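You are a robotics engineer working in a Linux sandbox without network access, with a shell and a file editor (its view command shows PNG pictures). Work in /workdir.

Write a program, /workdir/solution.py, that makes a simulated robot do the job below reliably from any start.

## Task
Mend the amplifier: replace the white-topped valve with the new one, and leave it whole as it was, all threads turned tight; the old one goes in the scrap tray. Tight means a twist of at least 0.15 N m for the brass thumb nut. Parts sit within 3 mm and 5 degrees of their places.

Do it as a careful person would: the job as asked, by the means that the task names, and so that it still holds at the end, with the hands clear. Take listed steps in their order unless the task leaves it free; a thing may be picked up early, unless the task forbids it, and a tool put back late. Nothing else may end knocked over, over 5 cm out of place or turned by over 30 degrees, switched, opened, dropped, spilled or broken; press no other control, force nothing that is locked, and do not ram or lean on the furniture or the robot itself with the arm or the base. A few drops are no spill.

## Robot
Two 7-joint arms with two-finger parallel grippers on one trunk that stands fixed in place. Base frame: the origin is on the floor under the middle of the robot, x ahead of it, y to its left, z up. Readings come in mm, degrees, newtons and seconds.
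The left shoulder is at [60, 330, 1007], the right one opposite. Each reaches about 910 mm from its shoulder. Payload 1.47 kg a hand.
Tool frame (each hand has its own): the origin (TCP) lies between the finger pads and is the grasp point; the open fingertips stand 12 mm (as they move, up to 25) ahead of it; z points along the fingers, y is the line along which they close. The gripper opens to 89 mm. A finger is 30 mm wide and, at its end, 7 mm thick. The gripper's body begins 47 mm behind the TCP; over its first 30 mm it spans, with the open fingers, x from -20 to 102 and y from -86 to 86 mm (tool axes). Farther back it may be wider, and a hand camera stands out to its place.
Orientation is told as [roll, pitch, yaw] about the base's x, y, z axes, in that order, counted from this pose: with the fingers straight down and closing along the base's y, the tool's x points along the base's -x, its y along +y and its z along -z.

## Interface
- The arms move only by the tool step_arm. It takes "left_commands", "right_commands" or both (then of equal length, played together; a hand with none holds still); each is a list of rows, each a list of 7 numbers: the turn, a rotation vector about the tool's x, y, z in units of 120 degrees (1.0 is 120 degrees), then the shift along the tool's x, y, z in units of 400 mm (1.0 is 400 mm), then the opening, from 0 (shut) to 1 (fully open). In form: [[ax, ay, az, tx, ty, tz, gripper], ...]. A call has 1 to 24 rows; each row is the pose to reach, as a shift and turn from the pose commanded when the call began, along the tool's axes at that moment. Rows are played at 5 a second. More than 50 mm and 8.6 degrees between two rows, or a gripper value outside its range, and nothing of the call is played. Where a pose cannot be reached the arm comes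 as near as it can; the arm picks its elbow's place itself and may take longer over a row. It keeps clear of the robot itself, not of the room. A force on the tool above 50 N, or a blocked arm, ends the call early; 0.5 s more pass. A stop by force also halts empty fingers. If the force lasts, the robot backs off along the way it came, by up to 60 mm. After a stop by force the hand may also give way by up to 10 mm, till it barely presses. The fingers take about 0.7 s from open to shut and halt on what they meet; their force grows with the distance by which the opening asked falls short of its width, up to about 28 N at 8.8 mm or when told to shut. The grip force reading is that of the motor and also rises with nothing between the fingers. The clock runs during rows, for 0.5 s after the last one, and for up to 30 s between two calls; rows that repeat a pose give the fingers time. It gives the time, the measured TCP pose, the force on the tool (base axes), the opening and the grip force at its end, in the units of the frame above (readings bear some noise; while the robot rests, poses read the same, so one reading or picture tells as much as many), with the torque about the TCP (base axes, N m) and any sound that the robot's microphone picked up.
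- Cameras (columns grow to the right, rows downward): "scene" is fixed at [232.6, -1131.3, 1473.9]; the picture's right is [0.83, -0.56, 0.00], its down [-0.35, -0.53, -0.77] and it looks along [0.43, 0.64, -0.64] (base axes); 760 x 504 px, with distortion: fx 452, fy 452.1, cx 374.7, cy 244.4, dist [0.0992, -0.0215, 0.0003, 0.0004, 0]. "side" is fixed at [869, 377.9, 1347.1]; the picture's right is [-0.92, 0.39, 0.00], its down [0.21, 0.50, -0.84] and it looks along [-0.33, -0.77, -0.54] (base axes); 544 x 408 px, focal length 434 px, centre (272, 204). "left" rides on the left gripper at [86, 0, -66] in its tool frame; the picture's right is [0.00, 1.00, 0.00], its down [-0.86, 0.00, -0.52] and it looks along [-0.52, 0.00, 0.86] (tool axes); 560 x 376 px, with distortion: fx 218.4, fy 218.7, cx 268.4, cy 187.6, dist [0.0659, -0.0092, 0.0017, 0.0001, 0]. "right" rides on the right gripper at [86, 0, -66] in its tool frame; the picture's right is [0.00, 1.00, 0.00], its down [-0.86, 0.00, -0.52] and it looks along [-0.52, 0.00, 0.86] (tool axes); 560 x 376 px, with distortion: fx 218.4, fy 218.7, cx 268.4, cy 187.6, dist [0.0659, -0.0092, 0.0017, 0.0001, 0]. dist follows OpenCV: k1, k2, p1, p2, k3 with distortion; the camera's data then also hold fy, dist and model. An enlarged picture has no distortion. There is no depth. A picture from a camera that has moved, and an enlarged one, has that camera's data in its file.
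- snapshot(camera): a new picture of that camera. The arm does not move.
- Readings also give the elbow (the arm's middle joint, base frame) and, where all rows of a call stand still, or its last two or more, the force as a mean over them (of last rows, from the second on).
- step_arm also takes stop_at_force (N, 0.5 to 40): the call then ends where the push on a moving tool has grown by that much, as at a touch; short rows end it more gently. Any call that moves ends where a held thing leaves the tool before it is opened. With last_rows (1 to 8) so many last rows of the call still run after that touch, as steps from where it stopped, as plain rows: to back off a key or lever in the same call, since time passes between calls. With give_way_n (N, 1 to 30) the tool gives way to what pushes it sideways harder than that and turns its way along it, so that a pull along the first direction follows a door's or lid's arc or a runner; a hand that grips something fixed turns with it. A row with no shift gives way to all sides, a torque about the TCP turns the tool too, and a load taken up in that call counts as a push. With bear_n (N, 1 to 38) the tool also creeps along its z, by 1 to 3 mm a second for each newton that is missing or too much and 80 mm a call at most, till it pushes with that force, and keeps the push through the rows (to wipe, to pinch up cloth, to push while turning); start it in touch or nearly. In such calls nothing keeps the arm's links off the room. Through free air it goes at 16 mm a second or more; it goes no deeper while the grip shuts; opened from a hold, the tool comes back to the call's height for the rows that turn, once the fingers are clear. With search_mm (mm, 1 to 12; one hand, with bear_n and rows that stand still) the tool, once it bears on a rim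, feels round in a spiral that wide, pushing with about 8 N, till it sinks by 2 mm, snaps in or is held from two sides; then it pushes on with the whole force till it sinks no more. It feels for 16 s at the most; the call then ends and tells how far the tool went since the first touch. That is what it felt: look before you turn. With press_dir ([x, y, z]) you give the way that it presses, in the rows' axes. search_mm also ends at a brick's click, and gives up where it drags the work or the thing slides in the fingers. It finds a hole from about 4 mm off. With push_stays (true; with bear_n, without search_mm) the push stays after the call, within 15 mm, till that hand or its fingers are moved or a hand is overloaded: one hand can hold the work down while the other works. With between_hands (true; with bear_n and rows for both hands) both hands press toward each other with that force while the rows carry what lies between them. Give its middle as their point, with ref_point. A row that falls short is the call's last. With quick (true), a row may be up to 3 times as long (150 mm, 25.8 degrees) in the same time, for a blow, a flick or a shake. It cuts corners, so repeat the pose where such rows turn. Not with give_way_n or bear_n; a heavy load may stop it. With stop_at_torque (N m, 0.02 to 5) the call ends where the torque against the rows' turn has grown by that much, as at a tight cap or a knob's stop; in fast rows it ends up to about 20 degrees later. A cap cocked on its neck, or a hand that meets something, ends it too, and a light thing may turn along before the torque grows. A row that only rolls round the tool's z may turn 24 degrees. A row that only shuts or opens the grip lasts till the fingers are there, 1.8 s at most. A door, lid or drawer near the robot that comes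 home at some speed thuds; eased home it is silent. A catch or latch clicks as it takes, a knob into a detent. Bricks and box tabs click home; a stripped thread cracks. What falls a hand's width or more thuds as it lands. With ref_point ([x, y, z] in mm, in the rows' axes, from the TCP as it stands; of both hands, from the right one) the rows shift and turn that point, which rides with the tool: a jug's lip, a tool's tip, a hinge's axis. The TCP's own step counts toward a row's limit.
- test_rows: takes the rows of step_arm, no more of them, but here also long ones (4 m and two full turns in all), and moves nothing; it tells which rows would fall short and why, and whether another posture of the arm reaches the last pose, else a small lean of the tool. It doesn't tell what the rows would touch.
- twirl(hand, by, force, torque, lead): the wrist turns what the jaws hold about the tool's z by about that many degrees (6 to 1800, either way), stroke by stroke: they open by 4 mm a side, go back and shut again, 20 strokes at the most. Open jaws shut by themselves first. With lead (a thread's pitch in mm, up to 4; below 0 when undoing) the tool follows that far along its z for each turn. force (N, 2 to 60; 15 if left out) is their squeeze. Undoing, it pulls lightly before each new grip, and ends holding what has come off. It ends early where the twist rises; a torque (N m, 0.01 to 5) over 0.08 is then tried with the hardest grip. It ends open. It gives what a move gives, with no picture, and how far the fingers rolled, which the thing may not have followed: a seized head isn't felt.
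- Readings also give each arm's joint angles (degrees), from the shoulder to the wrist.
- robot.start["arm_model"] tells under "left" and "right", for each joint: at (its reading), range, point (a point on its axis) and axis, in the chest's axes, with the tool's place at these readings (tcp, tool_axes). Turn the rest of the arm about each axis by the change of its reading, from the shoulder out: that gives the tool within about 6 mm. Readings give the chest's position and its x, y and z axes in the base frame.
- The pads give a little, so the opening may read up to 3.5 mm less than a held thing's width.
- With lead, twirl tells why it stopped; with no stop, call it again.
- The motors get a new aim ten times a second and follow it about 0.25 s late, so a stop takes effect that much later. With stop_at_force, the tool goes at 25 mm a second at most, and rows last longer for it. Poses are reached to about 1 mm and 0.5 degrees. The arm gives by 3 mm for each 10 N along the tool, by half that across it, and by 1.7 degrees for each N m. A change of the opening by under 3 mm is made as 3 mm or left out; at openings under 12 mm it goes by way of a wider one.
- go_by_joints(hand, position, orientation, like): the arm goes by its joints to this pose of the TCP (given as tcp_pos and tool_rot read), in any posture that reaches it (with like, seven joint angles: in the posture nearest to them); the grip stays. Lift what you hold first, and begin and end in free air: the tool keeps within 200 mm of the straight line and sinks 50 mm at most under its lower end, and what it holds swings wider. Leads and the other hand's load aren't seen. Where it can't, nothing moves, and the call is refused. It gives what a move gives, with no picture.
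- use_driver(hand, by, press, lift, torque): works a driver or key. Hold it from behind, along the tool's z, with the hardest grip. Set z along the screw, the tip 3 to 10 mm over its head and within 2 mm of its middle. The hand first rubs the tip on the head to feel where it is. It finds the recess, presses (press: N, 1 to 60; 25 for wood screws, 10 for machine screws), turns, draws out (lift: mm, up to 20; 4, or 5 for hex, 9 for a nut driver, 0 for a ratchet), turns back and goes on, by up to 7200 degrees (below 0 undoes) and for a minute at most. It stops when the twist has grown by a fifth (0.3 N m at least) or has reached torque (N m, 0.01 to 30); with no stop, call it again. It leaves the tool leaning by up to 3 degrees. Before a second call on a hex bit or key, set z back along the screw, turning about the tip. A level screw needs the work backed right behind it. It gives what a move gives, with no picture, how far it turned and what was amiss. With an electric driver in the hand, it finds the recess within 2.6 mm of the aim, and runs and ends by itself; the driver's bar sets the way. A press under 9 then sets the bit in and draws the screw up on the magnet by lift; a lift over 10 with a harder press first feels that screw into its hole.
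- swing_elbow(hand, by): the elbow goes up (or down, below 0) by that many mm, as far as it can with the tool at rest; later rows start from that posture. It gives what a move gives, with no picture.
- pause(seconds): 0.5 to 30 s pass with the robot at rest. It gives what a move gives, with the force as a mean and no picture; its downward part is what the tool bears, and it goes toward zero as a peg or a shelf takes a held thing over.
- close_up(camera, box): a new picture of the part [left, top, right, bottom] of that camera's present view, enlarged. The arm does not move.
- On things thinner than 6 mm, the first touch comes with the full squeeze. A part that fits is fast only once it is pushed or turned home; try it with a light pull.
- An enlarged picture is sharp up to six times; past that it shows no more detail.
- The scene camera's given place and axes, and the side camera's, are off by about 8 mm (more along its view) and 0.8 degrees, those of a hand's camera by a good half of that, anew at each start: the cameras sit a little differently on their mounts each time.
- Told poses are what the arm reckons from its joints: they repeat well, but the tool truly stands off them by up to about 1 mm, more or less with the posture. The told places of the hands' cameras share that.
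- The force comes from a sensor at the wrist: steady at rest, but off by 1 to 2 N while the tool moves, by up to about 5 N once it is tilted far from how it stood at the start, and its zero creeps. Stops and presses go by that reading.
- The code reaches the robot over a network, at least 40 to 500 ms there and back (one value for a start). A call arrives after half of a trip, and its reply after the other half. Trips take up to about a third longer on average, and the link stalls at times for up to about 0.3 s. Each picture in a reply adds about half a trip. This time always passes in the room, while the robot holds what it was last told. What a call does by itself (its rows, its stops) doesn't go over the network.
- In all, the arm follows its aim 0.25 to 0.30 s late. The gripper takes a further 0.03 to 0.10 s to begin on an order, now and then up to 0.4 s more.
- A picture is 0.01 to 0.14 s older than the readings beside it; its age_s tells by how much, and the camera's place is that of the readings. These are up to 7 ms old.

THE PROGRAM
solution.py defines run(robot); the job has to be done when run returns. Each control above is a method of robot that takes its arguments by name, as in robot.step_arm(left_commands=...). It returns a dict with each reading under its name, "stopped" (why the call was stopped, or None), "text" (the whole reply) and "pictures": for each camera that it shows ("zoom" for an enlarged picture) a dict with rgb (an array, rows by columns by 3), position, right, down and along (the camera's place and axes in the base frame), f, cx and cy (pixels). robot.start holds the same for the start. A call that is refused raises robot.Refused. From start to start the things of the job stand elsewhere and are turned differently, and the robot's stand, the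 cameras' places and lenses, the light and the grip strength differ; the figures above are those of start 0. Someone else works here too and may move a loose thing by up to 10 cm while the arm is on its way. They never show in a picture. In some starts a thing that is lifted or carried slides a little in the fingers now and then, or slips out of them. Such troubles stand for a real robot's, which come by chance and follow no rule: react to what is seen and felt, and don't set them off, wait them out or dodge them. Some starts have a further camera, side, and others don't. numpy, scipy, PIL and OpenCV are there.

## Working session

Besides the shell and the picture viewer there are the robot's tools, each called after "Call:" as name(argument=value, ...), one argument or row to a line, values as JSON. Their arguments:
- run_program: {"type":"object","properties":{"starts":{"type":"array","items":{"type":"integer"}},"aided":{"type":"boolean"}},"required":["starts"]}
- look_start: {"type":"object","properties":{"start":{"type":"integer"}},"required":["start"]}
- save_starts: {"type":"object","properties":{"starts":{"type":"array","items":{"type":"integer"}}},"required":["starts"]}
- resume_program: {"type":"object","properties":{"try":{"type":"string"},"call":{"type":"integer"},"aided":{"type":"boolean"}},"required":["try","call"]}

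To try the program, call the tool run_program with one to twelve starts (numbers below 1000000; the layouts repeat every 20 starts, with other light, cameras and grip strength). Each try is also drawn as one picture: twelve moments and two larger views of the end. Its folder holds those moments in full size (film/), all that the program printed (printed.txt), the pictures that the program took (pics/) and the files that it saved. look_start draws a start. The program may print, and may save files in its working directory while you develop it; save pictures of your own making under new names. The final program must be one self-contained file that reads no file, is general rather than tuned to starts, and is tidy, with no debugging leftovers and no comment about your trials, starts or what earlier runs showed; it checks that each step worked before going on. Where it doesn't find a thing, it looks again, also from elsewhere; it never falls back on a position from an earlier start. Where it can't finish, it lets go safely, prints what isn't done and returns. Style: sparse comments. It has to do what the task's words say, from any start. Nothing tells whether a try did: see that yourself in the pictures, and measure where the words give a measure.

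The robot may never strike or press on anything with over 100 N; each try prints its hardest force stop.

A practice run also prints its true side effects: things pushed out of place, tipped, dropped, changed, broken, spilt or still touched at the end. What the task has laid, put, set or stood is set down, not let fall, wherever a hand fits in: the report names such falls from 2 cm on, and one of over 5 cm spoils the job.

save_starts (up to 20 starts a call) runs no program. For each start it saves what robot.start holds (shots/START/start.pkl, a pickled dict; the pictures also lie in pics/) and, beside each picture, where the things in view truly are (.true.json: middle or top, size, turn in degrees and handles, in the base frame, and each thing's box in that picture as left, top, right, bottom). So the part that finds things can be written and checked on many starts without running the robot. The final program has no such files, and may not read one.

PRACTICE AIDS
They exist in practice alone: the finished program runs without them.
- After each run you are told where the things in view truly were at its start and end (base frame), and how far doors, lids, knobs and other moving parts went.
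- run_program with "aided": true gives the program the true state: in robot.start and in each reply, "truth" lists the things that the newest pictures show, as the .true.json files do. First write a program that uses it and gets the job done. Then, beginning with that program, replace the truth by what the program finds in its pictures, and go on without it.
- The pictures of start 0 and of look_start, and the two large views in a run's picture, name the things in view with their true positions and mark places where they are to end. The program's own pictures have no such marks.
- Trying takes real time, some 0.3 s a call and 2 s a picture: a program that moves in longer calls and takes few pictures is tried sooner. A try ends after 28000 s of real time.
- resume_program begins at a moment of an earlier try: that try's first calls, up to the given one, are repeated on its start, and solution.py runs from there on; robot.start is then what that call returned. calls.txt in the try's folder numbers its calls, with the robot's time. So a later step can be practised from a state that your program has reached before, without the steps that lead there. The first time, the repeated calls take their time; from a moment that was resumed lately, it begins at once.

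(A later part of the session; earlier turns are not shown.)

```bash
cd /workdir && cat src/10_geometry.py src/20_arm.py src/30_view.py
```

```text
"""Replace the white-topped valve of a valve amplifier. Lengths are in mm, angles in degrees."""
import collections
import copy
import functools
import itertools

import cv2
import numpy as np
from scipy.spatial.transform import Rotation

X, Y, Z = np.eye(3)
BENCH = 740.0
JAWS = 88.8
NOTHING = np.zeros((0, 4))


class Setback(Exception):
    """A step did not work."""


class Moved(Setback):
    """Something was found in another place, so a step needs a new plan."""


# ---------------------------------------------------------------- poses (4 x 4, often stacked)

def unit(v):
    return v / np.maximum(np.linalg.norm(v, axis=-1, keepdims=True), 1e-9)


def shift(v):
    v = np.asarray(v, float)
    T = np.tile(np.eye(4), v.shape[:-1] + (1, 1))
    T[..., :3, 3] = v
    return T


def turn(rotvec):
    v = np.asarray(rotvec, float)
    T = np.tile(np.eye(4), v.shape[:-1] + (1, 1))
    T[..., :3, :3] = Rotation.from_rotvec(v.reshape(-1, 3), degrees=True).as_matrix().reshape(v.shape + (3,))
    return T


def about(axis, angle):
    return turn(np.multiply.outer(np.asarray(angle, float), axis))


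def up(height):
    return shift(np.multiply.outer(np.asarray(height, float), Z))


def flat(x, y, z, yaw=0.0):
    return shift(np.stack(np.broadcast_arrays(x, y, z), -1)) @ about(Z, yaw)


def inv(T):
    return np.linalg.inv(T)


def pos(T):
    return T[..., :3, 3]


def apply(T, points):
    return np.asarray(points, float) @ np.swapaxes(T[..., :3, :3], -1, -2) + pos(T)[..., None, :]


def rotvec(T):
    return Rotation.from_matrix(T[:3, :3]).as_rotvec(degrees=True)


def azimuth(v):
    return np.degrees(np.arctan2(v[..., 1], v[..., 0]))


def yaw_of(T):
    return azimuth(T[..., :3, 0])


def slant(T):
    return np.degrees(np.arccos(np.clip(T[..., 2, 2], -1, 1)))


def wrap(angle):
    return (angle + 180) % 360 - 180


def gap(A, B):
    return np.linalg.norm(pos(A) - pos(B), axis=-1)


def swing(A, B):
    return np.degrees(np.arccos(np.clip((np.sum(A[..., :3, :3] * B[..., :3, :3], (-1, -2)) - 1) / 2, -1, 1)))


def between(A, B, shares):
    shares = np.asarray(shares, float)[:, None]
    return shift(shares * (pos(B) - pos(A))) @ A @ turn(shares * rotvec(inv(A) @ B))


def back(T, distance):
    """A tool pose drawn back along the fingers."""
    return T @ up(-np.asarray(distance, float))


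def ring(radius, height, angles):
    a = np.radians(angles)
    return np.stack(np.broadcast_arrays(radius * np.cos(a), radius * np.sin(a), height), -1)


def grid(*axes):
    return [a.ravel() for a in np.meshgrid(*axes, indexing="ij")]


def lattice(xs, ys, zs):
    return np.stack(grid(xs, ys, zs), -1).astype(float)


def circle(step):
    return np.arange(-180., 180, step)


DOWN = about(Y, 180)


# ---------------------------------------------------------------- the arms

def tip_reach(opening):
    return np.sqrt(55 ** 2 - (opening / 2 - 9) ** 2) - 29.8


def hand_balls(opening):
    """Balls (x, y, z, radius) that cover fingers, gripper and camera, in the tool frame."""
    tip = tip_reach(opening)
    balls = [(0, 0, -142, 56), (0, 0, -180, 58), (86, 0, -74, 27), (62, 0, -115, 25)]
    for side in (-1, 1):
        balls += [(0, side * y, z, r) for y, z, r in ((12, -67, 22), (26, -86, 28), (20, -112, 38))]
        balls += [(0, side * (opening / 4 + 31), tip / 2 - 76, 19)]
        for back, out, r in ((3.5, 3.5, 3.5), (13, 4.5, 4.5), (23, 6, 6), (33, 8, 8), (45, 14, 11), (59, 23, 13)):
            balls += [(x * (17 - r), side * (opening / 2 + out), tip - back, r) for x in (-1, 0, 1)]
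    return np.array(balls)


def placed(T, balls):
    centres = apply(T, balls[:, :3])
    return np.concatenate([centres, np.broadcast_to(balls[:, 3:], centres.shape[:-1] + (1,))], -1)


def beside(x, y, prism):
    """Level distance from a prism: (x, y, yaw, half length, half width, corner radius, top)."""
    px, py, yaw, hx, hy, r, _ = prism
    c, s, dx, dy = np.cos(np.radians(yaw)), np.sin(np.radians(yaw)), x - px, y - py
    return np.hypot(np.maximum(abs(c * dx + s * dy) - hx, 0), np.maximum(abs(c * dy - s * dx) - hy, 0)) - r


def clearance(balls, prisms):
    x, y, z, radius = np.moveaxis(balls, -1, 0)
    least = np.full(x.shape, 1000.0)
    for prism in prisms:
        least = np.minimum(least, np.hypot(np.maximum(beside(x, y, prism), 0), np.maximum(z - prism[6], 0)))
    return (least - radius).min(-1)


def ground(x, y, prisms):
    return np.max([np.full(np.shape(x), BENCH)] + [(beside(x, y, prism) <= 0) * prism[6] for prism in prisms], 0)


def headroom(balls):
    return (balls[..., 2] - balls[..., 3]).min(-1) - BENCH


class Chain:
    """Kinematics of one arm; solved with the elbow in the arm's upright plane."""

    def __init__(self, model, chest):
        self.limits = np.array(model["range"], float)
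        self.points = np.array(model["point"]) + chest
        self.axes = unit(np.array(model["axis"]))
        self.tool = shift(np.array(model["tcp"]) + chest)
        self.tool[:3, :3] = Rotation.from_matrix(np.array(model["tool_axes"]).T).as_matrix()
        links = self.links(-np.array(model["at"]))
        self.points = np.array([apply(T, [p])[0] for T, p in zip(links, self.points)])
        self.axes = np.round([T[:3, :3] @ a for T, a in zip(links, self.axes)])
        self.tool = links[-1] @ self.tool
        self.shoulder = self.points[0]

    def links(self, q):
        T, out = np.eye(4), []
        for i in range(7):
            T = T @ shift(self.points[i]) @ about(self.axes[i], q[..., i]) @ shift(-self.points[i])
            out.append(T)
        return out

    def place(self, q):
        """The tool's pose, and balls that cover forearm and wrist."""
        links = self.links(q)
        elbow, wrist, knuckle = (apply(links[i], self.points[i:i + 1]) for i in (3, 5, 6))
        centres = np.concatenate([elbow + k * (wrist - elbow) for k in (0, .3, .6, 1)] + [knuckle], -2)
        radii = np.broadcast_to(np.array([[85], [70], [75], [80], [62.]]), centres.shape[:-1] + (1,))
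        return links[-1] @ self.tool, np.concatenate([centres, radii], -1)

    def solve(self, T):
        """Joint angles for stacked poses, and a cost of each posture (infinite if out of reach)."""
        upper, fore = self.points[3] - self.shoulder, self.points[5] - self.points[3]
        offset = pos(self.tool) - self.points[5]
        a, b = np.linalg.norm(upper), np.linalg.norm(fore)
        z, p = T[..., :3, 2], pos(T) - self.shoulder
        hinge = unit(np.cross(z, np.cross(np.cross(Z, p - offset[2] * z), z)))
        for _ in range(14):
            wrist = p - offset[2] * z - offset[0] * np.cross(hinge, z)
            out, far = unit(wrist * [1, 1, 0]), np.linalg.norm(wrist, axis=-1)
            bend = np.arccos(np.clip((far ** 2 - a * a - b * b) / (2 * a * b), -1, 1))
            lift = np.arccos(wrist[..., 2] / far) - np.arctan2(b * np.sin(bend), a + b * np.cos(bend))
            pitch = (lift + bend - np.arctan2(fore[0], fore[2]))[..., None]
            forearm, normal = out * np.sin(pitch) + Z * np.cos(pitch), np.cross(Z, out)
            step = np.cross(z, forearm)
            miss = np.sum(hinge * forearm, -1)
            step = unit(step * np.sign(np.sum(step * hinge, -1, keepdims=True)))
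            used, hinge = hinge, unit(hinge + .6 * step * np.minimum(1, 30 * abs(miss))[..., None])

        def angle(u, v, axis):
            return np.arctan2(np.sum(np.cross(u, v) * axis, -1), np.sum(u * v, -1))

        q2 = lift - np.arctan2(upper[0], upper[2])
        q = np.degrees(np.stack([np.arctan2(out[..., 1], out[..., 0]), q2, 0 * q2, pitch[..., 0] - q2,
                                 angle(normal, used, forearm), angle(forearm, z, used),
                                 angle(used, -T[..., :3, 1], z)], -1)) * self.axes.sum(-1)
        room = np.minimum(q - self.limits[:, 0], self.limits[:, 1] - q).min(-1)
        fine = (far < a + b - 5) & (far > 230) & (abs(miss) < .01) & (room > 22) & (q[..., 1] > -65)
        stretch = np.clip((far - (a + b - 45)) / 40, 0, 1)
        cost = 2.5 * stretch ** 2 + 3 * stretch ** 10 + (q[..., 6] / 150) ** 4 + (q[..., 4] / 90) ** 2
        return q, np.where(fine, cost + np.exp(-(q[..., 5] / 15) ** 2), np.inf)

# ---------------------------------------------------------------- pictures

CAMERA = shift([86.2, 0, -65.8]) @ about(Y, -31.15) @ about(Z, 90)


def ramp(value, low, high):
    return np.clip((value - low) / (high - low), 0, 1)


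def sample(image, uv):
    flat_uv = uv.reshape(-1, 2).astype(np.float32)
    padded = np.resize(flat_uv, (-(-len(flat_uv) // 1024), 1024, 2))
    values = cv2.remap(image, padded, None, cv2.INTER_LINEAR, borderMode=cv2.BORDER_REPLICATE)
    return values.reshape(-1, *image.shape[2:])[:len(flat_uv)].reshape(uv.shape[:-1] + image.shape[2:])


def hidden(points, eye, balls):
    """Which points lie behind one of the balls."""
    rays, centres = points - eye, balls[:, :3] - eye
    along = unit(rays) @ centres.T
    return ((np.sum(centres ** 2, -1) - along ** 2 < balls[:, 3] ** 2) & (along > 0)
            & (along < np.linalg.norm(rays, axis=-1, keepdims=True))).any(-1)


class View:
    """A picture with its camera; a hand's camera is corrected by what is known of its mount."""

    def __init__(self, picture, hand=None):
        self.rgb = picture["rgb"]
        self.size = np.array(self.rgb.shape[1::-1])
        self.focal = np.array([picture["f"], picture.get("fy", picture["f"])])
        self.centre = np.array([picture["cx"], picture["cy"]])
        self.dist = picture.get("dist", np.zeros(5))
        self.told = shift(picture["position"])
        self.told[:3, :3] = Rotation.from_matrix(
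            np.array([picture["right"], picture["down"], picture["along"]]).T).as_matrix()
        self.hand, self.blurred, self.blockers = hand, {}, NOTHING
        self.clear = np.zeros(self.rgb.shape[:2], np.uint8)
        self.clear[2:-2, 2:-2] = 1
        if hand:
            hand.offsets.append(pos(hand.pose) - pos(self.told @ inv(CAMERA)))
            self.bias = np.mean(hand.offsets, 0)
            self.blockers = placed(self.tool, hand.load)
            self.hide_fingers(self.tool, hand.opening, 1 if hand.calibrated else 4)

    @property
    def tool(self):
        return shift(self.bias) @ self.told @ inv(CAMERA)

    @property
    def pose(self):
        return self.tool @ self.hand.camera if self.hand else self.told

    def pixels(self, points):
        T = self.pose
        p = (points - pos(T)) @ T[:3, :3]
        x, y = np.moveaxis(p[..., :2] / np.maximum(p[..., 2:], 1e-3), -1, 0)
        k1, k2, p1, p2, k3 = self.dist
        r = np.minimum(x * x + y * y, 3)
        bent = [x * k + 2 * p1 * x * y + p2 * (r + 2 * x * x), y * k + p1 * (r + 2 * y * y) + 2 * p2 * x * y]
        return np.clip(self.centre + self.focal * np.stack(bent, -1), -9999, 9999)

    def hide_fingers(self, tool, opening, spare=1):
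        tip = tip_reach(opening)
        parts = [[(x, y, z) for x in (-40, 25) for y in (-70, 70) for z in (-47, -60)]]
        for side in (-1, 1):
            parts.append([(x * (16 + spare), side * (opening / 2 + out), tip - depth) for x in (-1, 1) for depth, out in
                          ((-spare, -spare), (-spare, 6 + spare), (45, -spare), (45, 14 + spare))])
            parts.append([(x * 15, side * y, z) for x in (-1, 1) for y, z in
                          ((opening / 2 + 2, tip - 45), (opening / 2 + 28, tip - 48), (15, -60), (65, -60))])
        for part in parts:
            uv = self.pixels(apply(tool, part))
            cv2.fillConvexPoly(self.clear, cv2.convexHull(uv.astype(np.int32)), 0)

    def sees(self, points):
        return (sample(self.clear, self.pixels(points)) > 0) & ~hidden(points, pos(self.pose), self.blockers)

    def smooth(self, width):
        return cv2.GaussianBlur(self.rgb.astype(np.float32), (0, 0), width)

    def lifted(self, width):
        """The smoothed picture with its shadows lifted, to find edges in."""
        width = round(width, 1)
        if width not in self.blurred:
            self.blurred = {width: 18 * np.sqrt(self.smooth(width) + 4)}
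        return self.blurred[width]

    def colours(self):
        """Maps of how much each pixel is of a kind, judged against the grey-blue of the bench."""
        small = self.smooth(3)[::6, ::6].reshape(-1, 3) + 4
        small = small[small.mean(1) >= np.percentile(small.mean(1), 45)]
        blueness = small[:, 2] / small[:, 0]
        bench = np.median(small[blueness >= np.percentile(blueness, 80)], 0)
        log = np.log((self.smooth(.8) + 10) / (bench + 6))
        red, yellow, light = log[..., 0] - log[..., 1], log[..., 1] - log[..., 2], log.mean(-1)
        brass = ramp(yellow, .35, .65) * ramp(yellow - red, 0, .2)
        return {
            "red": ramp(red, .2, .45) * ramp(red - yellow, 0, .2),
            "brass": brass,
            "wood": ramp(yellow, .12, .22) * ramp(yellow, .8, .6) * ramp(red, .45, .3) * ramp(light, -.45, -.15),
            "blue": ramp(yellow, -.1, -.3),
            "dark": ramp(light, -.35, -.75) * (1 - brass),
            "paper": ramp(light, .1, .3) * ramp(abs(yellow), .22, .15),
            "bench": ramp(abs(red + yellow), .17, .09) * ramp(light, -.55, -.3) * ramp(light, .4, .25),
        }


def overhead(views, kind, x, y, z, grow=0):
    """The share of the views in which each place of a level grid is of this kind."""
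    points = np.stack(np.broadcast_arrays(x, y, z), -1)
    total, count = 0, .01
    for view in views:
        seen = view.sees(points)
        values = sample(view.colours[kind], view.pixels(points)) * seen
        total = total + cv2.dilate(values, np.ones((2 * grow + 1,) * 2)) * seen
        count = count + seen
    return (total / np.maximum(count, min(len(views), 1.5))).astype(np.float32)


def around(point, radius):
    return point[0] - radius, point[0] + radius, point[1] - radius, point[1] + radius


def seek(views, patches, yaws, area=(50, 1150, -1100, 900), step=5, avoid=(), props=()):
    """Level poses, on the bench or on props, at which the patches fit best, each with its score."""
    x, y = np.meshgrid(np.arange(area[0], area[1], step), np.arange(area[2], area[3], step), indexing="ij")
    z, scores, layers = ground(x, y, props), np.zeros((len(yaws),) + x.shape, np.float32), {}
    pad = int(max(np.linalg.norm(places[:, :2], axis=1).max() for _, places, _, _ in patches) / step) + 2
    for kind, places, weight, slack in patches:
        for place, cells in zip(places, np.swapaxes(apply(about(Z, yaws), places), 0, 1)):
            key = kind, place[2], slack
            if key not in layers:
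                layers[key] = np.pad(overhead(views, kind, x, y, z + place[2], int(slack / step + .5)), pad)
            for score, (i, j) in zip(scores, np.round(cells[:, :2] / step).astype(int) + pad):
                score += weight / len(places) * layers[key][i:i + x.shape[0], j:j + x.shape[1]]
    scores[:, ground(x, y, avoid) > BENCH] = -9
    while True:
        k, i, j = np.unravel_index(scores.argmax(), scores.shape)
        yield flat(x[i, j], y[i, j], z[i, j], yaws[k]), scores.max() / sum(max(p[2], 0) for p in patches)
        scores[:, np.hypot(x - x[i, j], y - y[i, j]) < 20] = -9
```

```bash
cd /workdir && cat src/32_edges.py src/40_things.py
```

```text
# ---------------------------------------------------------------- fitting outlines to pictures
# An outline has a row per point: place (3), direction (3), and +1 or -1 if its inside is lighter or darker.

def arc(x, y, z, radius, light=0, angles=np.arange(0, 360, 15)):
    return np.c_[ring(radius, z, angles) + [x, y, 0], ring(1, 0, np.add(angles, 90)), np.full(len(angles), light)]


def stroke(a, b, light=0, spacing=5):
    a, b = np.array(a, float), np.array(b, float)
    count = int(np.linalg.norm(b - a) / spacing) + 2
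    points = np.linspace(a, b, count + 2)[1:-1]
    return np.c_[points, np.tile(unit(b - a), (count, 1)), np.full(count, light)]


def flanks(eye, radius, z0, z1, light=0, spacing=2):
    """The two edges of an upright cylinder, seen from eye."""
    half = np.degrees(np.arccos(min(radius / max(np.hypot(*eye[:2]), 1e-6), 1)))
    low, high = (ring(radius, z, azimuth(eye) + np.array([half, -half])) for z in (z0, z1))
    return np.vstack([stroke(low[0], high[0], light, spacing), stroke(high[1], low[1], light, spacing)])


def rim(eye, z, radius, side=0, light=0):
    """The near (side 0) or far (side 180) half of a cylinder's rim."""
    return arc(0, 0, z, radius, light, azimuth(eye) + side + np.arange(-72, 73, 8.))


def dome(eye, z, radius):
    ray = eye - z * Z
    across = unit(np.cross(ray, X + .01 * Y))
    axes = np.array([across, np.cross(unit(ray), across), unit(ray)])
    sine = radius / np.linalg.norm(ray)
    rows = arc(0, 0, radius * sine, radius * np.sqrt(1 - sine ** 2), 0, np.arange(0, 360, 8.))
    rows = np.c_[rows[:, :3] @ axes + z * Z, rows[:, 3:6] @ axes, rows[:, 6]]
    return rows[rows[:, 2] > z - 3]


def frame(x0, x1, y0, y1, z, light=0, spacing=5):
    corners = [(x0, y0, z), (x1, y0, z), (x1, y1, z), (x0, y1, z)]
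    return np.vstack([stroke(a, b, light, spacing) for a, b in zip(corners, corners[1:] + corners[:1])])


class Trace:
    """An outline as one picture should show it."""

    def __init__(self, view, outline, T):
        rows = outline(apply(inv(T), [pos(view.pose)])[0])
        seen = view.sees(apply(T, rows[:, :3]))
        rows, self.count = rows[seen], max(seen.sum(), .4 * len(seen))
        self.view, self.points, self.light = view, rows[:, :3], rows[:, 6]
        along = unit(view.pixels(apply(T, rows[:, :3] + .1 * rows[:, 3:6])) - self.pixels(T))
        self.normal = along[:, ::-1] * [1, -1]
        self.scale = view.focal[0] / ((apply(T, self.points) - pos(view.pose)) @ view.pose[:3, 2])

    def pixels(self, T):
        return self.view.pixels(apply(T, self.points))

    def strength(self, uv, image, width):
        slope = sample(image, uv + width * self.normal) - sample(image, uv - width * self.normal)
        return np.where(self.light, np.maximum(self.light * slope.mean(-1), 0), np.sqrt((slope ** 2).mean(-1)))

    def score(self, T, blur):
        """How well stacked poses lie on edges that are about blur mm wide."""
        width = max(blur * np.median(self.scale) / 2, .8)
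        return np.tanh(self.strength(self.pixels(T), self.view.lifted(width), width) / 14).sum(-1) / self.count

    def match(self, T, reach):
        """Finds the edge across each point, within reach mm."""
        uv, steps = self.pixels(T), np.linspace(-1, 1, 33)[:, None]
        width = max(.15 * np.median(self.scale), .9)
        offsets = steps * np.maximum(reach * self.scale, 2)
        s = self.strength(uv + offsets[..., None] * self.normal, self.view.lifted(width), width)
        peak = (s[1:-1] >= s[:-2]) & (s[1:-1] > s[2:])
        k, i = (np.sqrt(s[1:-1]) * peak * (1 - .6 * steps[1:-1] ** 2)).argmax(0) + 1, np.arange(len(uv))
        a, b, c = s[k - 1, i], s[k, i], s[k + 1, i]
        found = offsets[k, i] + (offsets[1] - offsets[0]) * (c - a) / np.maximum(4 * b - 2 * a - 2 * c, 1e-6)
        self.weight = peak[k - 1, i] * np.clip((b - 3) / 8, 0, 1)
        self.found = uv + np.where(self.weight > 0, found, 0)[:, None] * self.normal

    def misses(self, T):
        return np.sum((self.pixels(T) - self.found) * self.normal, -1) / self.scale

    def support(self, T, tolerance=.6):
        return np.sum(self.weight * (abs(self.misses(T)) < tolerance)) / self.count


def solve_pose(traces, place, p, spread, noise):
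    """Robust fit of the numbers that place() turns into a pose; spread is how far each is likely to be off 0."""
    def misses(p):
        T = place(p)
        return np.concatenate([t.misses(T) for t in traces])

    trust = np.concatenate([t.weight for t in traces])
    for _ in range(4):
        r = misses(p)
        J = np.array([misses(p + d) - r for d in np.eye(len(p)) * .01]).T * 100
        step = np.zeros(len(p))
        for _ in range(5):
            w = trust / (1 + ((r + J @ step) / noise) ** 2) ** 2 / (4 * noise) ** 2
            step = -np.linalg.solve(J.T * w @ J + np.diag(spread ** -2.), J.T * w @ r + p / spread ** 2)
        p = p + step
    return p


def scan(views, outline, T, shifts, turns, blur):
    """The best few of these shifts and turns of T, given in its own axes, each with its score."""
    found = []
    for base in T @ turns:
        poses = shift(shifts @ T[:3, :3].T) @ base
        traces = [trace for trace in (Trace(view, outline, base) for view in views) if len(trace.points) > 8]
        if traces:
            scores = sum(trace.score(poses, blur) for trace in traces) / len(views)
            found.append((poses[scores.argmax()], scores.max()))
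    return sorted(found, key=lambda fit: -fit[1])[:3]


def best(fits, default=None):
    return max(fits, key=lambda fit: fit[1], default=(default, 0))


def span(reach, step):
    return step * np.arange(-int(reach / step), int(reach / step) + 1)


def refine(view, outline, T, spread, reaches=(2, 1.2, .8)):
    """Fits T by those shifts and turns whose spread is not 0; gives it with the share of edges met."""
    spread = np.array(spread, float)
    free = np.eye(6)[spread > 0]

    def place(p):
        return T @ shift((p @ free)[:3]) @ turn((p @ free)[3:])

    p = np.zeros(len(free))
    for reach in reaches:
        trace = Trace(view, outline, place(p))
        if len(trace.points) <= 8:
            return T, 0
        trace.match(place(p), reach)
        p = solve_pose([trace], place, p, free @ spread, reach / 2.5)
    return place(p), trace.support(place(p))


def locate(view, outline, T, spread):
    """Searches for an outline within the spread (three shifts, three turns) of T, in its own axes."""
    size = np.linalg.norm(outline(500 * Z)[:, :3], axis=1).max()
    for step in max(max(spread[:3]) / 8, .8) * 1.2 ** np.arange(12):
        spans = [span(*pair) for pair in zip(spread, [step] * 3 + [np.degrees(1.5 * step / size)] * 3)]
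        if np.prod([len(values) for values in spans]) < 12000:
            break
    guesses = scan([view], outline, T, lattice(*spans[:3]), turn(lattice(*spans[3:])), step) + [(T, 0)]
    return best(refine(view, outline, guess, spread, (max(2 * step, 2), 2, 1.2, .8)) for guess, _ in guesses)


# ---------------------------------------------------------------- the things
# Patches are (kind, places, weight, slack), placed from a thing's middle and from the bench.

def grip(lean, height, depth, roll=0, aside=0):
    """A tool pose that closes across a thing's z axis at a height, the tips reaching depth past that place."""
    return (up(height) @ about(Y, -np.asarray(lean)) @ about(Z, np.add(roll, 180)) @ DOWN
            @ flat(aside, 0, np.add(depth, -24.6)))


class Thing:
    """Its pose is kept relative to a parent: another thing, a hand, or None for the room."""
    resting, balls, patches = np.eye(4), NOTHING, ()
    least_support, viewing, obliquity, slide = .6, 170, 0, 5

    def __init__(self, name):
        self.name, self.parent, self.offset = name, None, None
        self.sure = self.propped = False
        self.home = self.perch = None

    @property
    def pose(self):
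        return self.offset if self.parent is None else self.parent.pose @ self.offset

    @property
    def in_hand(self):
        return isinstance(self.parent, Hand)

    @property
    def stored(self):
        rest = up(BENCH) @ self.resting
        return self.parent is None and abs(pos(self.pose - rest)[2]) < 2 and abs(slant(self.pose) - slant(rest)) < 4

    def put(self, pose, parent=None):
        self.parent, self.offset = parent, pose if parent is None else inv(parent.pose) @ pose

    def mount(self, parent, home):
        self.parent, self.offset, self.home, self.sure = parent, home, home.copy(), True

    def lose(self, spot):
        self.put(spot @ self.resting)
        self.sure = self.propped = False

    def box(self, x, y, half_x, half_y, radius, top):
        x, y, top = apply(self.pose, [[x, y, top]])[0]
        return x, y, yaw_of(self.pose), half_x, half_y, radius, top

    def prisms(self):
        return [(x, y, 0, 0, 0, r, z + r) for x, y, z, r in placed(self.pose, self.balls)]

    def extent(self, margin):
        points = apply(self.pose, self.outline(500 * Z)[:, :3])
        return (points[:, None] + ring(margin, 0, circle(45))).reshape(-1, 3)

    def spread(self, pose, reach):
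        return reach, reach, 0, 0, 0, min(reach, 12)

    def fit(self, view, reach):
        return locate(view, self.outline, self.pose, self.spread(self.pose, reach))

    def likeliest(self, spots, view):
        return next(spots)

    def seated(self, perch):
        """Poses and spreads in which it may sit in a perch."""
        return [(perch, self.spread(perch, 4))]

    def toppled(self, perch):
        """Poses and spreads in which it may have fallen about a perch."""
        return []

    def shuns(self, other):
        """Whether it cannot lie where the other stands."""
        return not (isinstance(self, Holder) or isinstance(other, Holder)) or isinstance(other, (Amplifier, Tray))

    def places(self):
        """Its pose, and those that are the same by symmetry."""
        return self.pose[None]

    def layings(self, spots, costs):
        """Poses in which it is let go to rest on these spots, and their costs."""
        return spots @ self.resting, costs

    def settled(self, laying):
        return laying


class Amplifier(Thing):
    """Its x points to the front panel, its y along the row of valves."""
    turns = circle(4)
    least_support, viewing = .42, 290
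    balls = np.array([[-49, y, 80, 38] for y in (-115, -75, 80, 112)], float)
    patches = [("brass", lattice([40], [-82, 82], [160]), 1.5, 8),
               ("blue", lattice([-50], [-18, 24], [82]), 1, 8),
               ("dark", lattice([40], [-60, -36, -12, 12], [145]), .5, 0),
               ("dark", lattice([-48], [-115, -80, 80, 110], [95]), .7, 0),
               ("red", lattice([85], [-120, -60, 0, 50], [30]), .7, 5),
               ("red", lattice([-48, 40], [-110, 0, 110], [30]), -.5, 0),
               ("wood", lattice([-48, 40], [-110, 0, 110], [30]), -1, 0)]

    def outline(self, eye):
        return np.vstack([arc(-49.8, y, 102.4, 12.2, 1) for y in (-18, 24)]
                         + [arc(40, y, 96.5, r, light) for y in (-127.8, 127.8) for r, light in ((4.55, -1), (10.2, 1))]
                         + [frame(-70.45, -28.5, -133.9, -50.3, 115.1, 0, 14), frame(-65.1, -28.4, 60.1, 131.7, 105.5, 0, 14)])

    def spread(self, pose, reach):
        return reach, reach, 0, 0, 0, reach / 2

    def fit(self, view, reach):
        """One picture tells less than the four that placed it, so only a clear move counts."""
        pose, support = super().fit(view, reach)
        return self.pose if gap(pose, self.pose) < 3 and swing(pose, self.pose) < 1.5 else pose, support

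    def prisms(self):
        return [self.box(*box) for box in (
            (0, 0, 86, 151, 0, 51), (95, 88, 10, 34, 0, 43), (-50, -93, 36, 44, 0, 116), (-47, 95, 33, 38, 0, 107),
            (-50, 3, 0, 21, 15, 105), *[(40, side * y, 0, 0, radius, top) for side in (-1, 1)
                                        for y, radius, top in ((128, 12.5, 98), (82, 5.5, 148), (82, 3, 161))])]


class Socket(Thing):
    """Its origin is the middle of the valve that it takes."""
    least_support = .4

    def outline(self, eye):
        return np.vstack([rim(eye, -36, 17, 0, 1), arc(0, 0, -36, 4.45, -1, np.arange(45, 320, 20))]
                         + [arc(*ring(8.73, -36, angle), 1.28, -1, circle(60)) for angle in circle(45) + 22.5])

    def spread(self, pose, reach):
        return 4, 4, 0, 0, 0, 0

    def prisms(self):
        return [self.box(0, 0, 0, 0, 17, -36)]


class Leaflet(Thing):
    turns = circle(4)
    patches = [("paper", np.vstack([lattice([90 - .7 * z], ys, [z]) for z in (10, 120, 250)]), weight, slack)
               for ys, weight, slack in (([-200, -100, 0, 100, 200], 1, 5), ([-235, 235], -.7, 0))]
    patches += [("paper", lattice([120], [-180, -90, 0, 90, 180], [0]), -.5, 0)]

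    def prisms(self):
        return [self.box(-5 - .35 * z, 0, 105 - .35 * z, 220, 15, z + 45) for z in range(0, 265, 45)]


class Tray(Thing):
    turns, viewing, least_support = np.arange(0, 180, 6.), 220, .5
    patches = [("red", lattice([-45, 0, 45], [-58, -20, 20, 58], [20]), 1, 0),
               ("red", lattice([-68, 68], [-50, 0, 50], [20]), -.3, 0),
               ("red", lattice([-35, 35], [-83, 83], [20]), -.2, 0)]

    def outline(self, eye):
        rows = np.vstack([frame(-55, 55, -70, 70, 30, 0, 8), frame(-52, 52, -67, 67, 30, 0, 8)])
        return rows[(abs(rows[:, 0]) < 45) | (abs(rows[:, 1]) < 60)]

    def prisms(self):
        return ([self.box(x, 0, 0, 68, 3, 31) for x in (-53.5, 53.5)]
                + [self.box(0, y, 53, 0, 3, 31) for y in (-68.5, 68.5)] + [self.box(0, 0, 55, 70, 0, 4)])

    def beds(self):
        """Where a valve can lie in it, and what each place costs."""
        x, y, yaw = grid([-14, 0, 14], [-8, 0, 8], circle(15))
        beds = flat(x, y, 4, yaw)
        slack = ([36, 51] - abs(apply(beds, [[-35, 0, 0], [35, 0, 0]])[..., :2])).min((1, 2))
        return beds[slack > 7], 6 * np.exp(-slack[slack > 7] / 8)


class Holder(Thing):
    turns = np.arange(0, 90, 10.)
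    patches = [("wood", np.vstack([ring(25, 12, circle(90)), ring(38, 12, circle(90) + 45)]), 1, 0),
               ("wood", ring(62, 12, circle(30)), -1.5, 0),
               ("bench", ring(62, 12, circle(30)), .5, 0)]

    def outline(self, eye):
        return np.vstack([arc(0, 0, 24, 11.4, -1), arc(0, 0, 24, 24.07), frame(-35, 35, -35, 35, 7.4)])

    def spread(self, pose, reach):
        return (2 * reach, 2 * reach, 0, 0, 0, 45) if reach > 10 else super().spread(pose, reach)

    def prisms(self):
        return [self.box(0, 0, 35, 35, 0, 8), self.box(0, 0, 0, 0, 24.5, 24)]


class Nut(Thing):
    """Its origin is the middle of its underside."""
    width, gape, tight = 23.4, 34, False
    viewing, obliquity, height = 160, 30, 0
    turns, headings = np.zeros(1), circle(45)
    balls = np.array([[0, 0, 6.5, 12.5]])
    crest, girth = np.array([[0, 0, 8.2]]), 8
    rims = np.vstack([ring(radius, z, circle(20)) for radius, z in ((11.7, 13), (11.7, 3.4), (7, 0))])
    patches = [("bench", ring(5, 8, circle(90)), -1, 0),
               ("dark", ring(5, 8, circle(90)), -.4, 0),
               ("brass", ring(5, 8, circle(90)), 1.5, 0),
               ("brass", ring(24, 8, circle(45)), -1.5, 0),
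               ("bench", ring(30, 6, circle(45)), .8, 0)]

    @staticmethod
    def on_side(pose):
        return 45 < slant(pose) < 135

    @staticmethod
    def leans(pose):
        return 4 < slant(pose) % 90 < 86

    @property
    def aloft(self):
        return self.parent is None and pos(self.pose)[2] > BENCH + 40

    def outline(self, eye):
        rise = unit(eye)[2]
        rows = [rim(eye, 13, 11.5), rim(eye, 3.4, 11.5)]
        if rise > .15:
            rows += [arc(0, 0, 13, 3.3, -1), rim(eye, 13, 11.5, 180)]
        if rise < .15:
            rows += [rim(eye, 0, 7)]
        if rise < -.15:
            rows += [arc(0, 0, 0, 3.3, 1), rim(eye, 0, 7, 180)]
        if rise < -.6:
            rows += [rim(eye, 3.4, 11.5, 180)]
        if abs(rise) < .6:
            rows += [flanks(eye, 11.5, 3.4, 13, 0, 1)]
        return np.vstack(rows)

    def spread(self, pose, reach):
        if self.leans(pose):
            return min(reach, 5), min(reach, 5), min(reach, 5), 20, 20, 0
        return (0, reach, reach, 20, 0, 0) if self.on_side(pose) else (reach, reach, 0, 0, 0, 0)

    def tumbled(self, pose, eye, tilts, headings):
        """Other ways of lying on the same ground, in which its head shows in the same place."""
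        tilt, heading = grid(tilts, headings)
        turned, head = about(Z, heading) @ about(Y, tilt) @ up(-8.2), apply(pose, [[0, 0, 8.2]])[0]
        heights = apply(pose, self.rims)[:, 2].min() - apply(turned, self.rims)[..., 2].min(1)
        return shift(eye + np.outer((heights - eye[2]) / (head - eye)[2], head - eye)) @ turned

    def brass(self, view, pose):
        """How much brass shows within a pose's outline and in a band round it, in parts of a nut's face."""
        hull = cv2.convexHull(view.pixels(apply(pose, self.rims)).astype(np.int32))
        pixel = gap(view.pose, pose) / view.focal[0]
        away = pixel * cv2.distanceTransform(cv2.fillConvexPoly(np.ones_like(view.clear), hull, 0), cv2.DIST_L2, 3)
        return [view.colours["brass"][part].sum() * (pixel / 22) ** 2 for part in (away == 0, abs(away - 3.3) < 1.8)]

    def fit(self, view, reach):
        """Far from its place it may lie in any way. It is a lone spot of brass, though a level face may glare."""
        def merit(fit):
            return fit[1] + self.brass(view, fit[0])[0] - .15 * self.leans(fit[0])

        fits = [super().fit(view, reach)]
        for tilts, step in (([0, 180], 360), ([90], 36), ([30, 60, 120, 150], 72)) if reach > 10 else ():
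            if max(fits, key=merit)[1] < .78:
                poses = self.tumbled(fits[0][0], pos(view.pose), tilts, circle(step))
                fits += [locate(view, self.outline, pose, self.spread(pose, 9)) for pose in poses]
        pose, support = max(fits, key=merit)
        inside, outside = self.brass(view, pose)
        if 4 < slant(pose) < 176:
            return pose, support * (inside > .2 and (self.sure or outside < .04))
        return pose, support * (inside > .2 or support > .7)

    def shuns(self, other):
        return isinstance(other, (Nut, Leaflet))

    def places(self):
        return self.pose @ about(Z, [0] if self.in_hand else circle(6 if self.aloft else 15))

    def grips_from_above(self, aside=0):
        lean, aside = grid([0, 4, 8, 12, 20], aside)
        a = np.radians(lean)
        return grip(lean, 8, (6.1 - (15 + abs(aside)) * np.sin(a)) / np.cos(a), 0, aside), lean / 4 + abs(aside) / 2

    def grips(self, pose):
        """Upright it is best taken from above; a corner of the pads reaches under things and turns it over."""
        lying = int(round(slant(pose) / 90))
        leans, height, inset = (([30, 45, 60], 8, 4.3), ([45, 55, 65, 78, 90, 110, 130], 8.2, 7),
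                                ([120, 127, 135, 155, 180], 5.5, 4.3))[lying]
        lean, roll, side = grid(leans, [0, 180], [-1, 1])
        corners = grip(lean, height, inset, roll, side * (15 - inset)), 4 + lean / 15
        asides = span(12, 3) if self.aloft else [0, 9, -9]
        poses, costs = self.grips_from_above(asides)
        if lying == 1 or lying and not self.aloft:
            return corners
        return np.r_[up(13) @ DOWN @ poses if lying else poses, corners[0]], np.r_[costs + 8 * lying, corners[1]]

    def layings(self, spots, costs):
        tilt, height, extra = np.array([[0, 0, 0], [20, 11, 4], [35, 9, 4.5], [35, 13, 5], [52, 12, 7], [52, 19, 9],
                                        [90, 13, 14], [90, 22, 15], [180, 13, 20]]).T
        return (spots[:, None] @ up(height) @ about(Y, tilt)).reshape(-1, 4, 4), np.add.outer(costs, extra).ravel()

    def settled(self, laying):
        return flat(*pos(laying)[:2], BENCH)


class Bar(Thing):
    """Its origin is the middle of its top, its y runs along it."""
    width, gape = 39, 58
    resting, viewing = up(12), 190
    turns, headings = np.arange(0, 180, 5.), circle(15)
    balls = np.array([[x, y, -6, 11] for x in (-11, 11) for y in np.linspace(-89, 89, 9)])
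    crest, girth = lattice([0], [0, 60, -60], [0]), 0
    patches = [("bench", lattice([-11, 11], [-88, -60, -12, 12, 60, 88], [12]), -1, 0),
               ("dark", lattice([-11, 11], [-88, -60, -12, 12, 60, 88], [12]), .5, 0),
               ("bench", np.vstack([lattice([-38, 38], [-70, 0, 70], [6]), lattice([0], [-115, 115], [6])]), 1, 0)]

    def outline(self, eye):
        return np.vstack([frame(-19.5, 19.5, -98, 98, 0)] + [arc(0, y, 0, 9) for y in (-36, 36)]
                         + [arc(0, y, 0, 3.5, 0, circle(30)) for y in (-82, 82)])

    def spread(self, pose, reach):
        return (reach, reach, 4, 3, 6, 5) if self.propped else super().spread(pose, reach)

    def seated(self, perch):
        return [(perch, (3, 3, 0, 0, 0, 2))]

    def toppled(self, perch):
        return [(perch @ flat(x, 0, 8, yaw), (15, 25, 10, 10, 30, 8)) for x, yaw in zip(*grid([-15, 15], span(30, 15)))]

    def lose(self, spot):
        super().lose(spot if abs(wrap(yaw_of(spot) - yaw_of(self.pose))) < 90 else spot @ about(Z, 180))

    def prisms(self):
        return super().prisms() if self.propped else [self.box(0, 0, 19.5, 98, 0, 0)]

    def grips(self, pose):
        along, spin, lean, roll = grid([0, 20, -20, 42, -42, 66, -66], [90, -90], [0, 10, 20], [0, 180])
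        return flat(0, along, 0, spin) @ grip(lean, 0, 10.5 - .22 * lean, roll), lean / 4 + abs(along) / 4


class Valve(Thing):
    """Its z runs from the pins to the dome; once it is keyed, its x points through the red stripe."""
    width, gape, slide = 29.5, 43, 10
    keyed, snapped, tolerance = False, False, 3.8
    resting = up(15.3) @ about(Y, 91.3)
    turns, headings = circle(15), circle(30)
    balls = np.array([[0, 0, z, r] for z, r in ((-39, 11), (-26, 18), (-8, 15), (6, 15), (20, 15), (34.6, 15))])
    crest, girth = lattice([0], [0], [0, -26, 26]), 15

    def __init__(self, name, white=False):
        def along(xs, z=16):
            return lattice(xs, [-6, 6], [z])

        super().__init__(name)
        margins = np.vstack([lattice([-30, 0, 30], [-38, 38], [16]), lattice([-70, 70], [0], [16])])
        self.patches = [("red", along([-26], 20), .4, 0), ("red", along([0, 20, 39]), -1, 0)]
        if white:
            self.patches += [("bench", along([-26, 39]), -1, 0), ("bench", margins, .6, 0),
                             ("dark", along([-26]), .7, 3), ("paper", along([36], 22), .7, 3)]
        else:
            self.patches += [("bench", along([-26, -13, 0, 13, 26, 39]), -1, 0), ("bench", margins, 1, 0),
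                             ("dark", along([-26, 39]), 1, 3)]

    def likeliest(self, spots, view):
        """Glass has little colour of its own, so its outline decides among the first few spots."""
        def merit(spot):
            trial.lose(spot[0])
            return trial.fit(view, 11)[1] + .3 * spot[1]

        trial = copy.copy(self)
        return max(itertools.islice(spots, 8), key=merit)

    def lose(self, spot):
        super().lose(spot)
        self.keyed = self.snapped = False

    def outline(self, eye):
        rows = np.vstack([flanks(eye, 15.95, -35, -16, 0, 1.5), flanks(eye, 14.46, -12, 33, 0, 3),
                          rim(eye, -35.75, 15.95), rim(eye, -15.8, 15.95)])
        rows = rows[~hidden(rows[:, :3], eye, self.balls[2:] - [0, 0, 0, .8])]
        return np.vstack([rows, rim(eye, 24.3, 14.46), dome(eye, 34.6, 14.5)])

    def extent(self, margin):
        return (apply(self.pose, [[0, 0, -34], [0, 0, 34]])[:, None] + (12 + margin) * np.r_[np.eye(3), -np.eye(3)]).reshape(-1, 3)

    def spread(self, pose, reach):
        if self.propped:
            return 5, reach, reach, 1.5 * reach, 5, 0
        return (reach, reach, 0, 1, 1, 0) if slant(pose) < 45 else (0, reach, reach, 1.5 * reach, 0, 0)

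    def fit(self, view, reach):
        """Far from its place it may also lie the other way round."""
        turns = about(Z, [0, 180] if reach > 10 else [0])
        poses = shift(pos(self.pose)) @ turns @ shift(-pos(self.pose)) @ self.pose
        return best(locate(view, self.outline, pose, self.spread(pose, reach)) for pose in poses)

    def seated(self, perch):
        return [(perch, (4, 4, 12, 5, 5, 0))] if slant(perch) < 45 else [(perch, (0, 35, 25, 35, 0, 0))]

    def toppled(self, perch):
        heading, tilt = grid(circle(40), [25, 50, 75])
        poses = perch @ flat(0, 0, -38, heading) @ about(Y, tilt) @ up(42)
        return [(pose, (12, 16, 16, 18, 13, 0)) for pose in poses] if slant(perch) < 45 else []

    def places(self):
        free = not self.keyed and (self.propped or self.in_hand or slant(self.pose) < 45)
        return self.pose @ about(Z, circle(15) if free else [0])

    def grips(self, pose):
        if self.keyed:
            spin, lean = grid(circle(6), [0, 8, 16, 24, 32, 42])
            return about(Z, spin) @ grip(lean, 24, 16 - lean / 6), lean / 6 + (abs(spin) > 56)
        if slant(pose) < 45:
            lean, height = grid([0, 10, 20, 30, -10, -20, -30], [24, 32])
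            return grip(lean, height, 16 - abs(lean) / 6), abs(lean) / 15 + (height - 24) / 2
        lean, height, roll, below = grid([35, 45, 55, 65, 78, 90, 110, 130], [-27, 4, 16, 26], [0, 180], [12, 7])
        a = np.radians(lean)
        return (grip(lean, height, (below - 15 * abs(np.cos(a))) / np.sin(a), roll),
                abs(height - 4) / 20 + 20 / lean + (12 - below))

    def layings(self, spots, costs):
        tilts = np.array([91.3, 78, 70, 62])
        poses = spots[:, None] @ shift([-35.75, 0, 0]) @ about(Y, tilts) @ shift([-15.95, 0, 35.75])
        return poses.reshape(-1, 4, 4), np.add.outer(costs, (91.3 - tilts) / 12).ravel()

    def settled(self, laying):
        return laying @ shift([15.95, 0, -35.75]) @ about(Y, -slant(laying)) @ shift([35.75, 0, 0]) @ self.resting

    def stripe(self, view):
        """The angle from its x at which the red stripe shows, or None."""
        angles = azimuth(apply(inv(self.pose), [pos(view.pose)])[0]) + np.arange(-76, 76, .5)
        points = apply(self.pose, ring(15.95, np.arange(-32, -18.)[:, None], angles))
        rgb = np.log(sample(view.smooth(1), view.pixels(points)) + 8)
        red = np.median((rgb[..., 0] - rgb[..., 1]) * view.sees(points), 0)
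        band = np.flatnonzero(red > (red.max() + np.median(red)) / 2)
        if red.max() - np.median(red) > .4 and 20 < len(band) <= np.ptp(band) + 1 < 46 and 0 < band[0] < len(red) - 46:
            return wrap(angles[band].mean())
        return None
```

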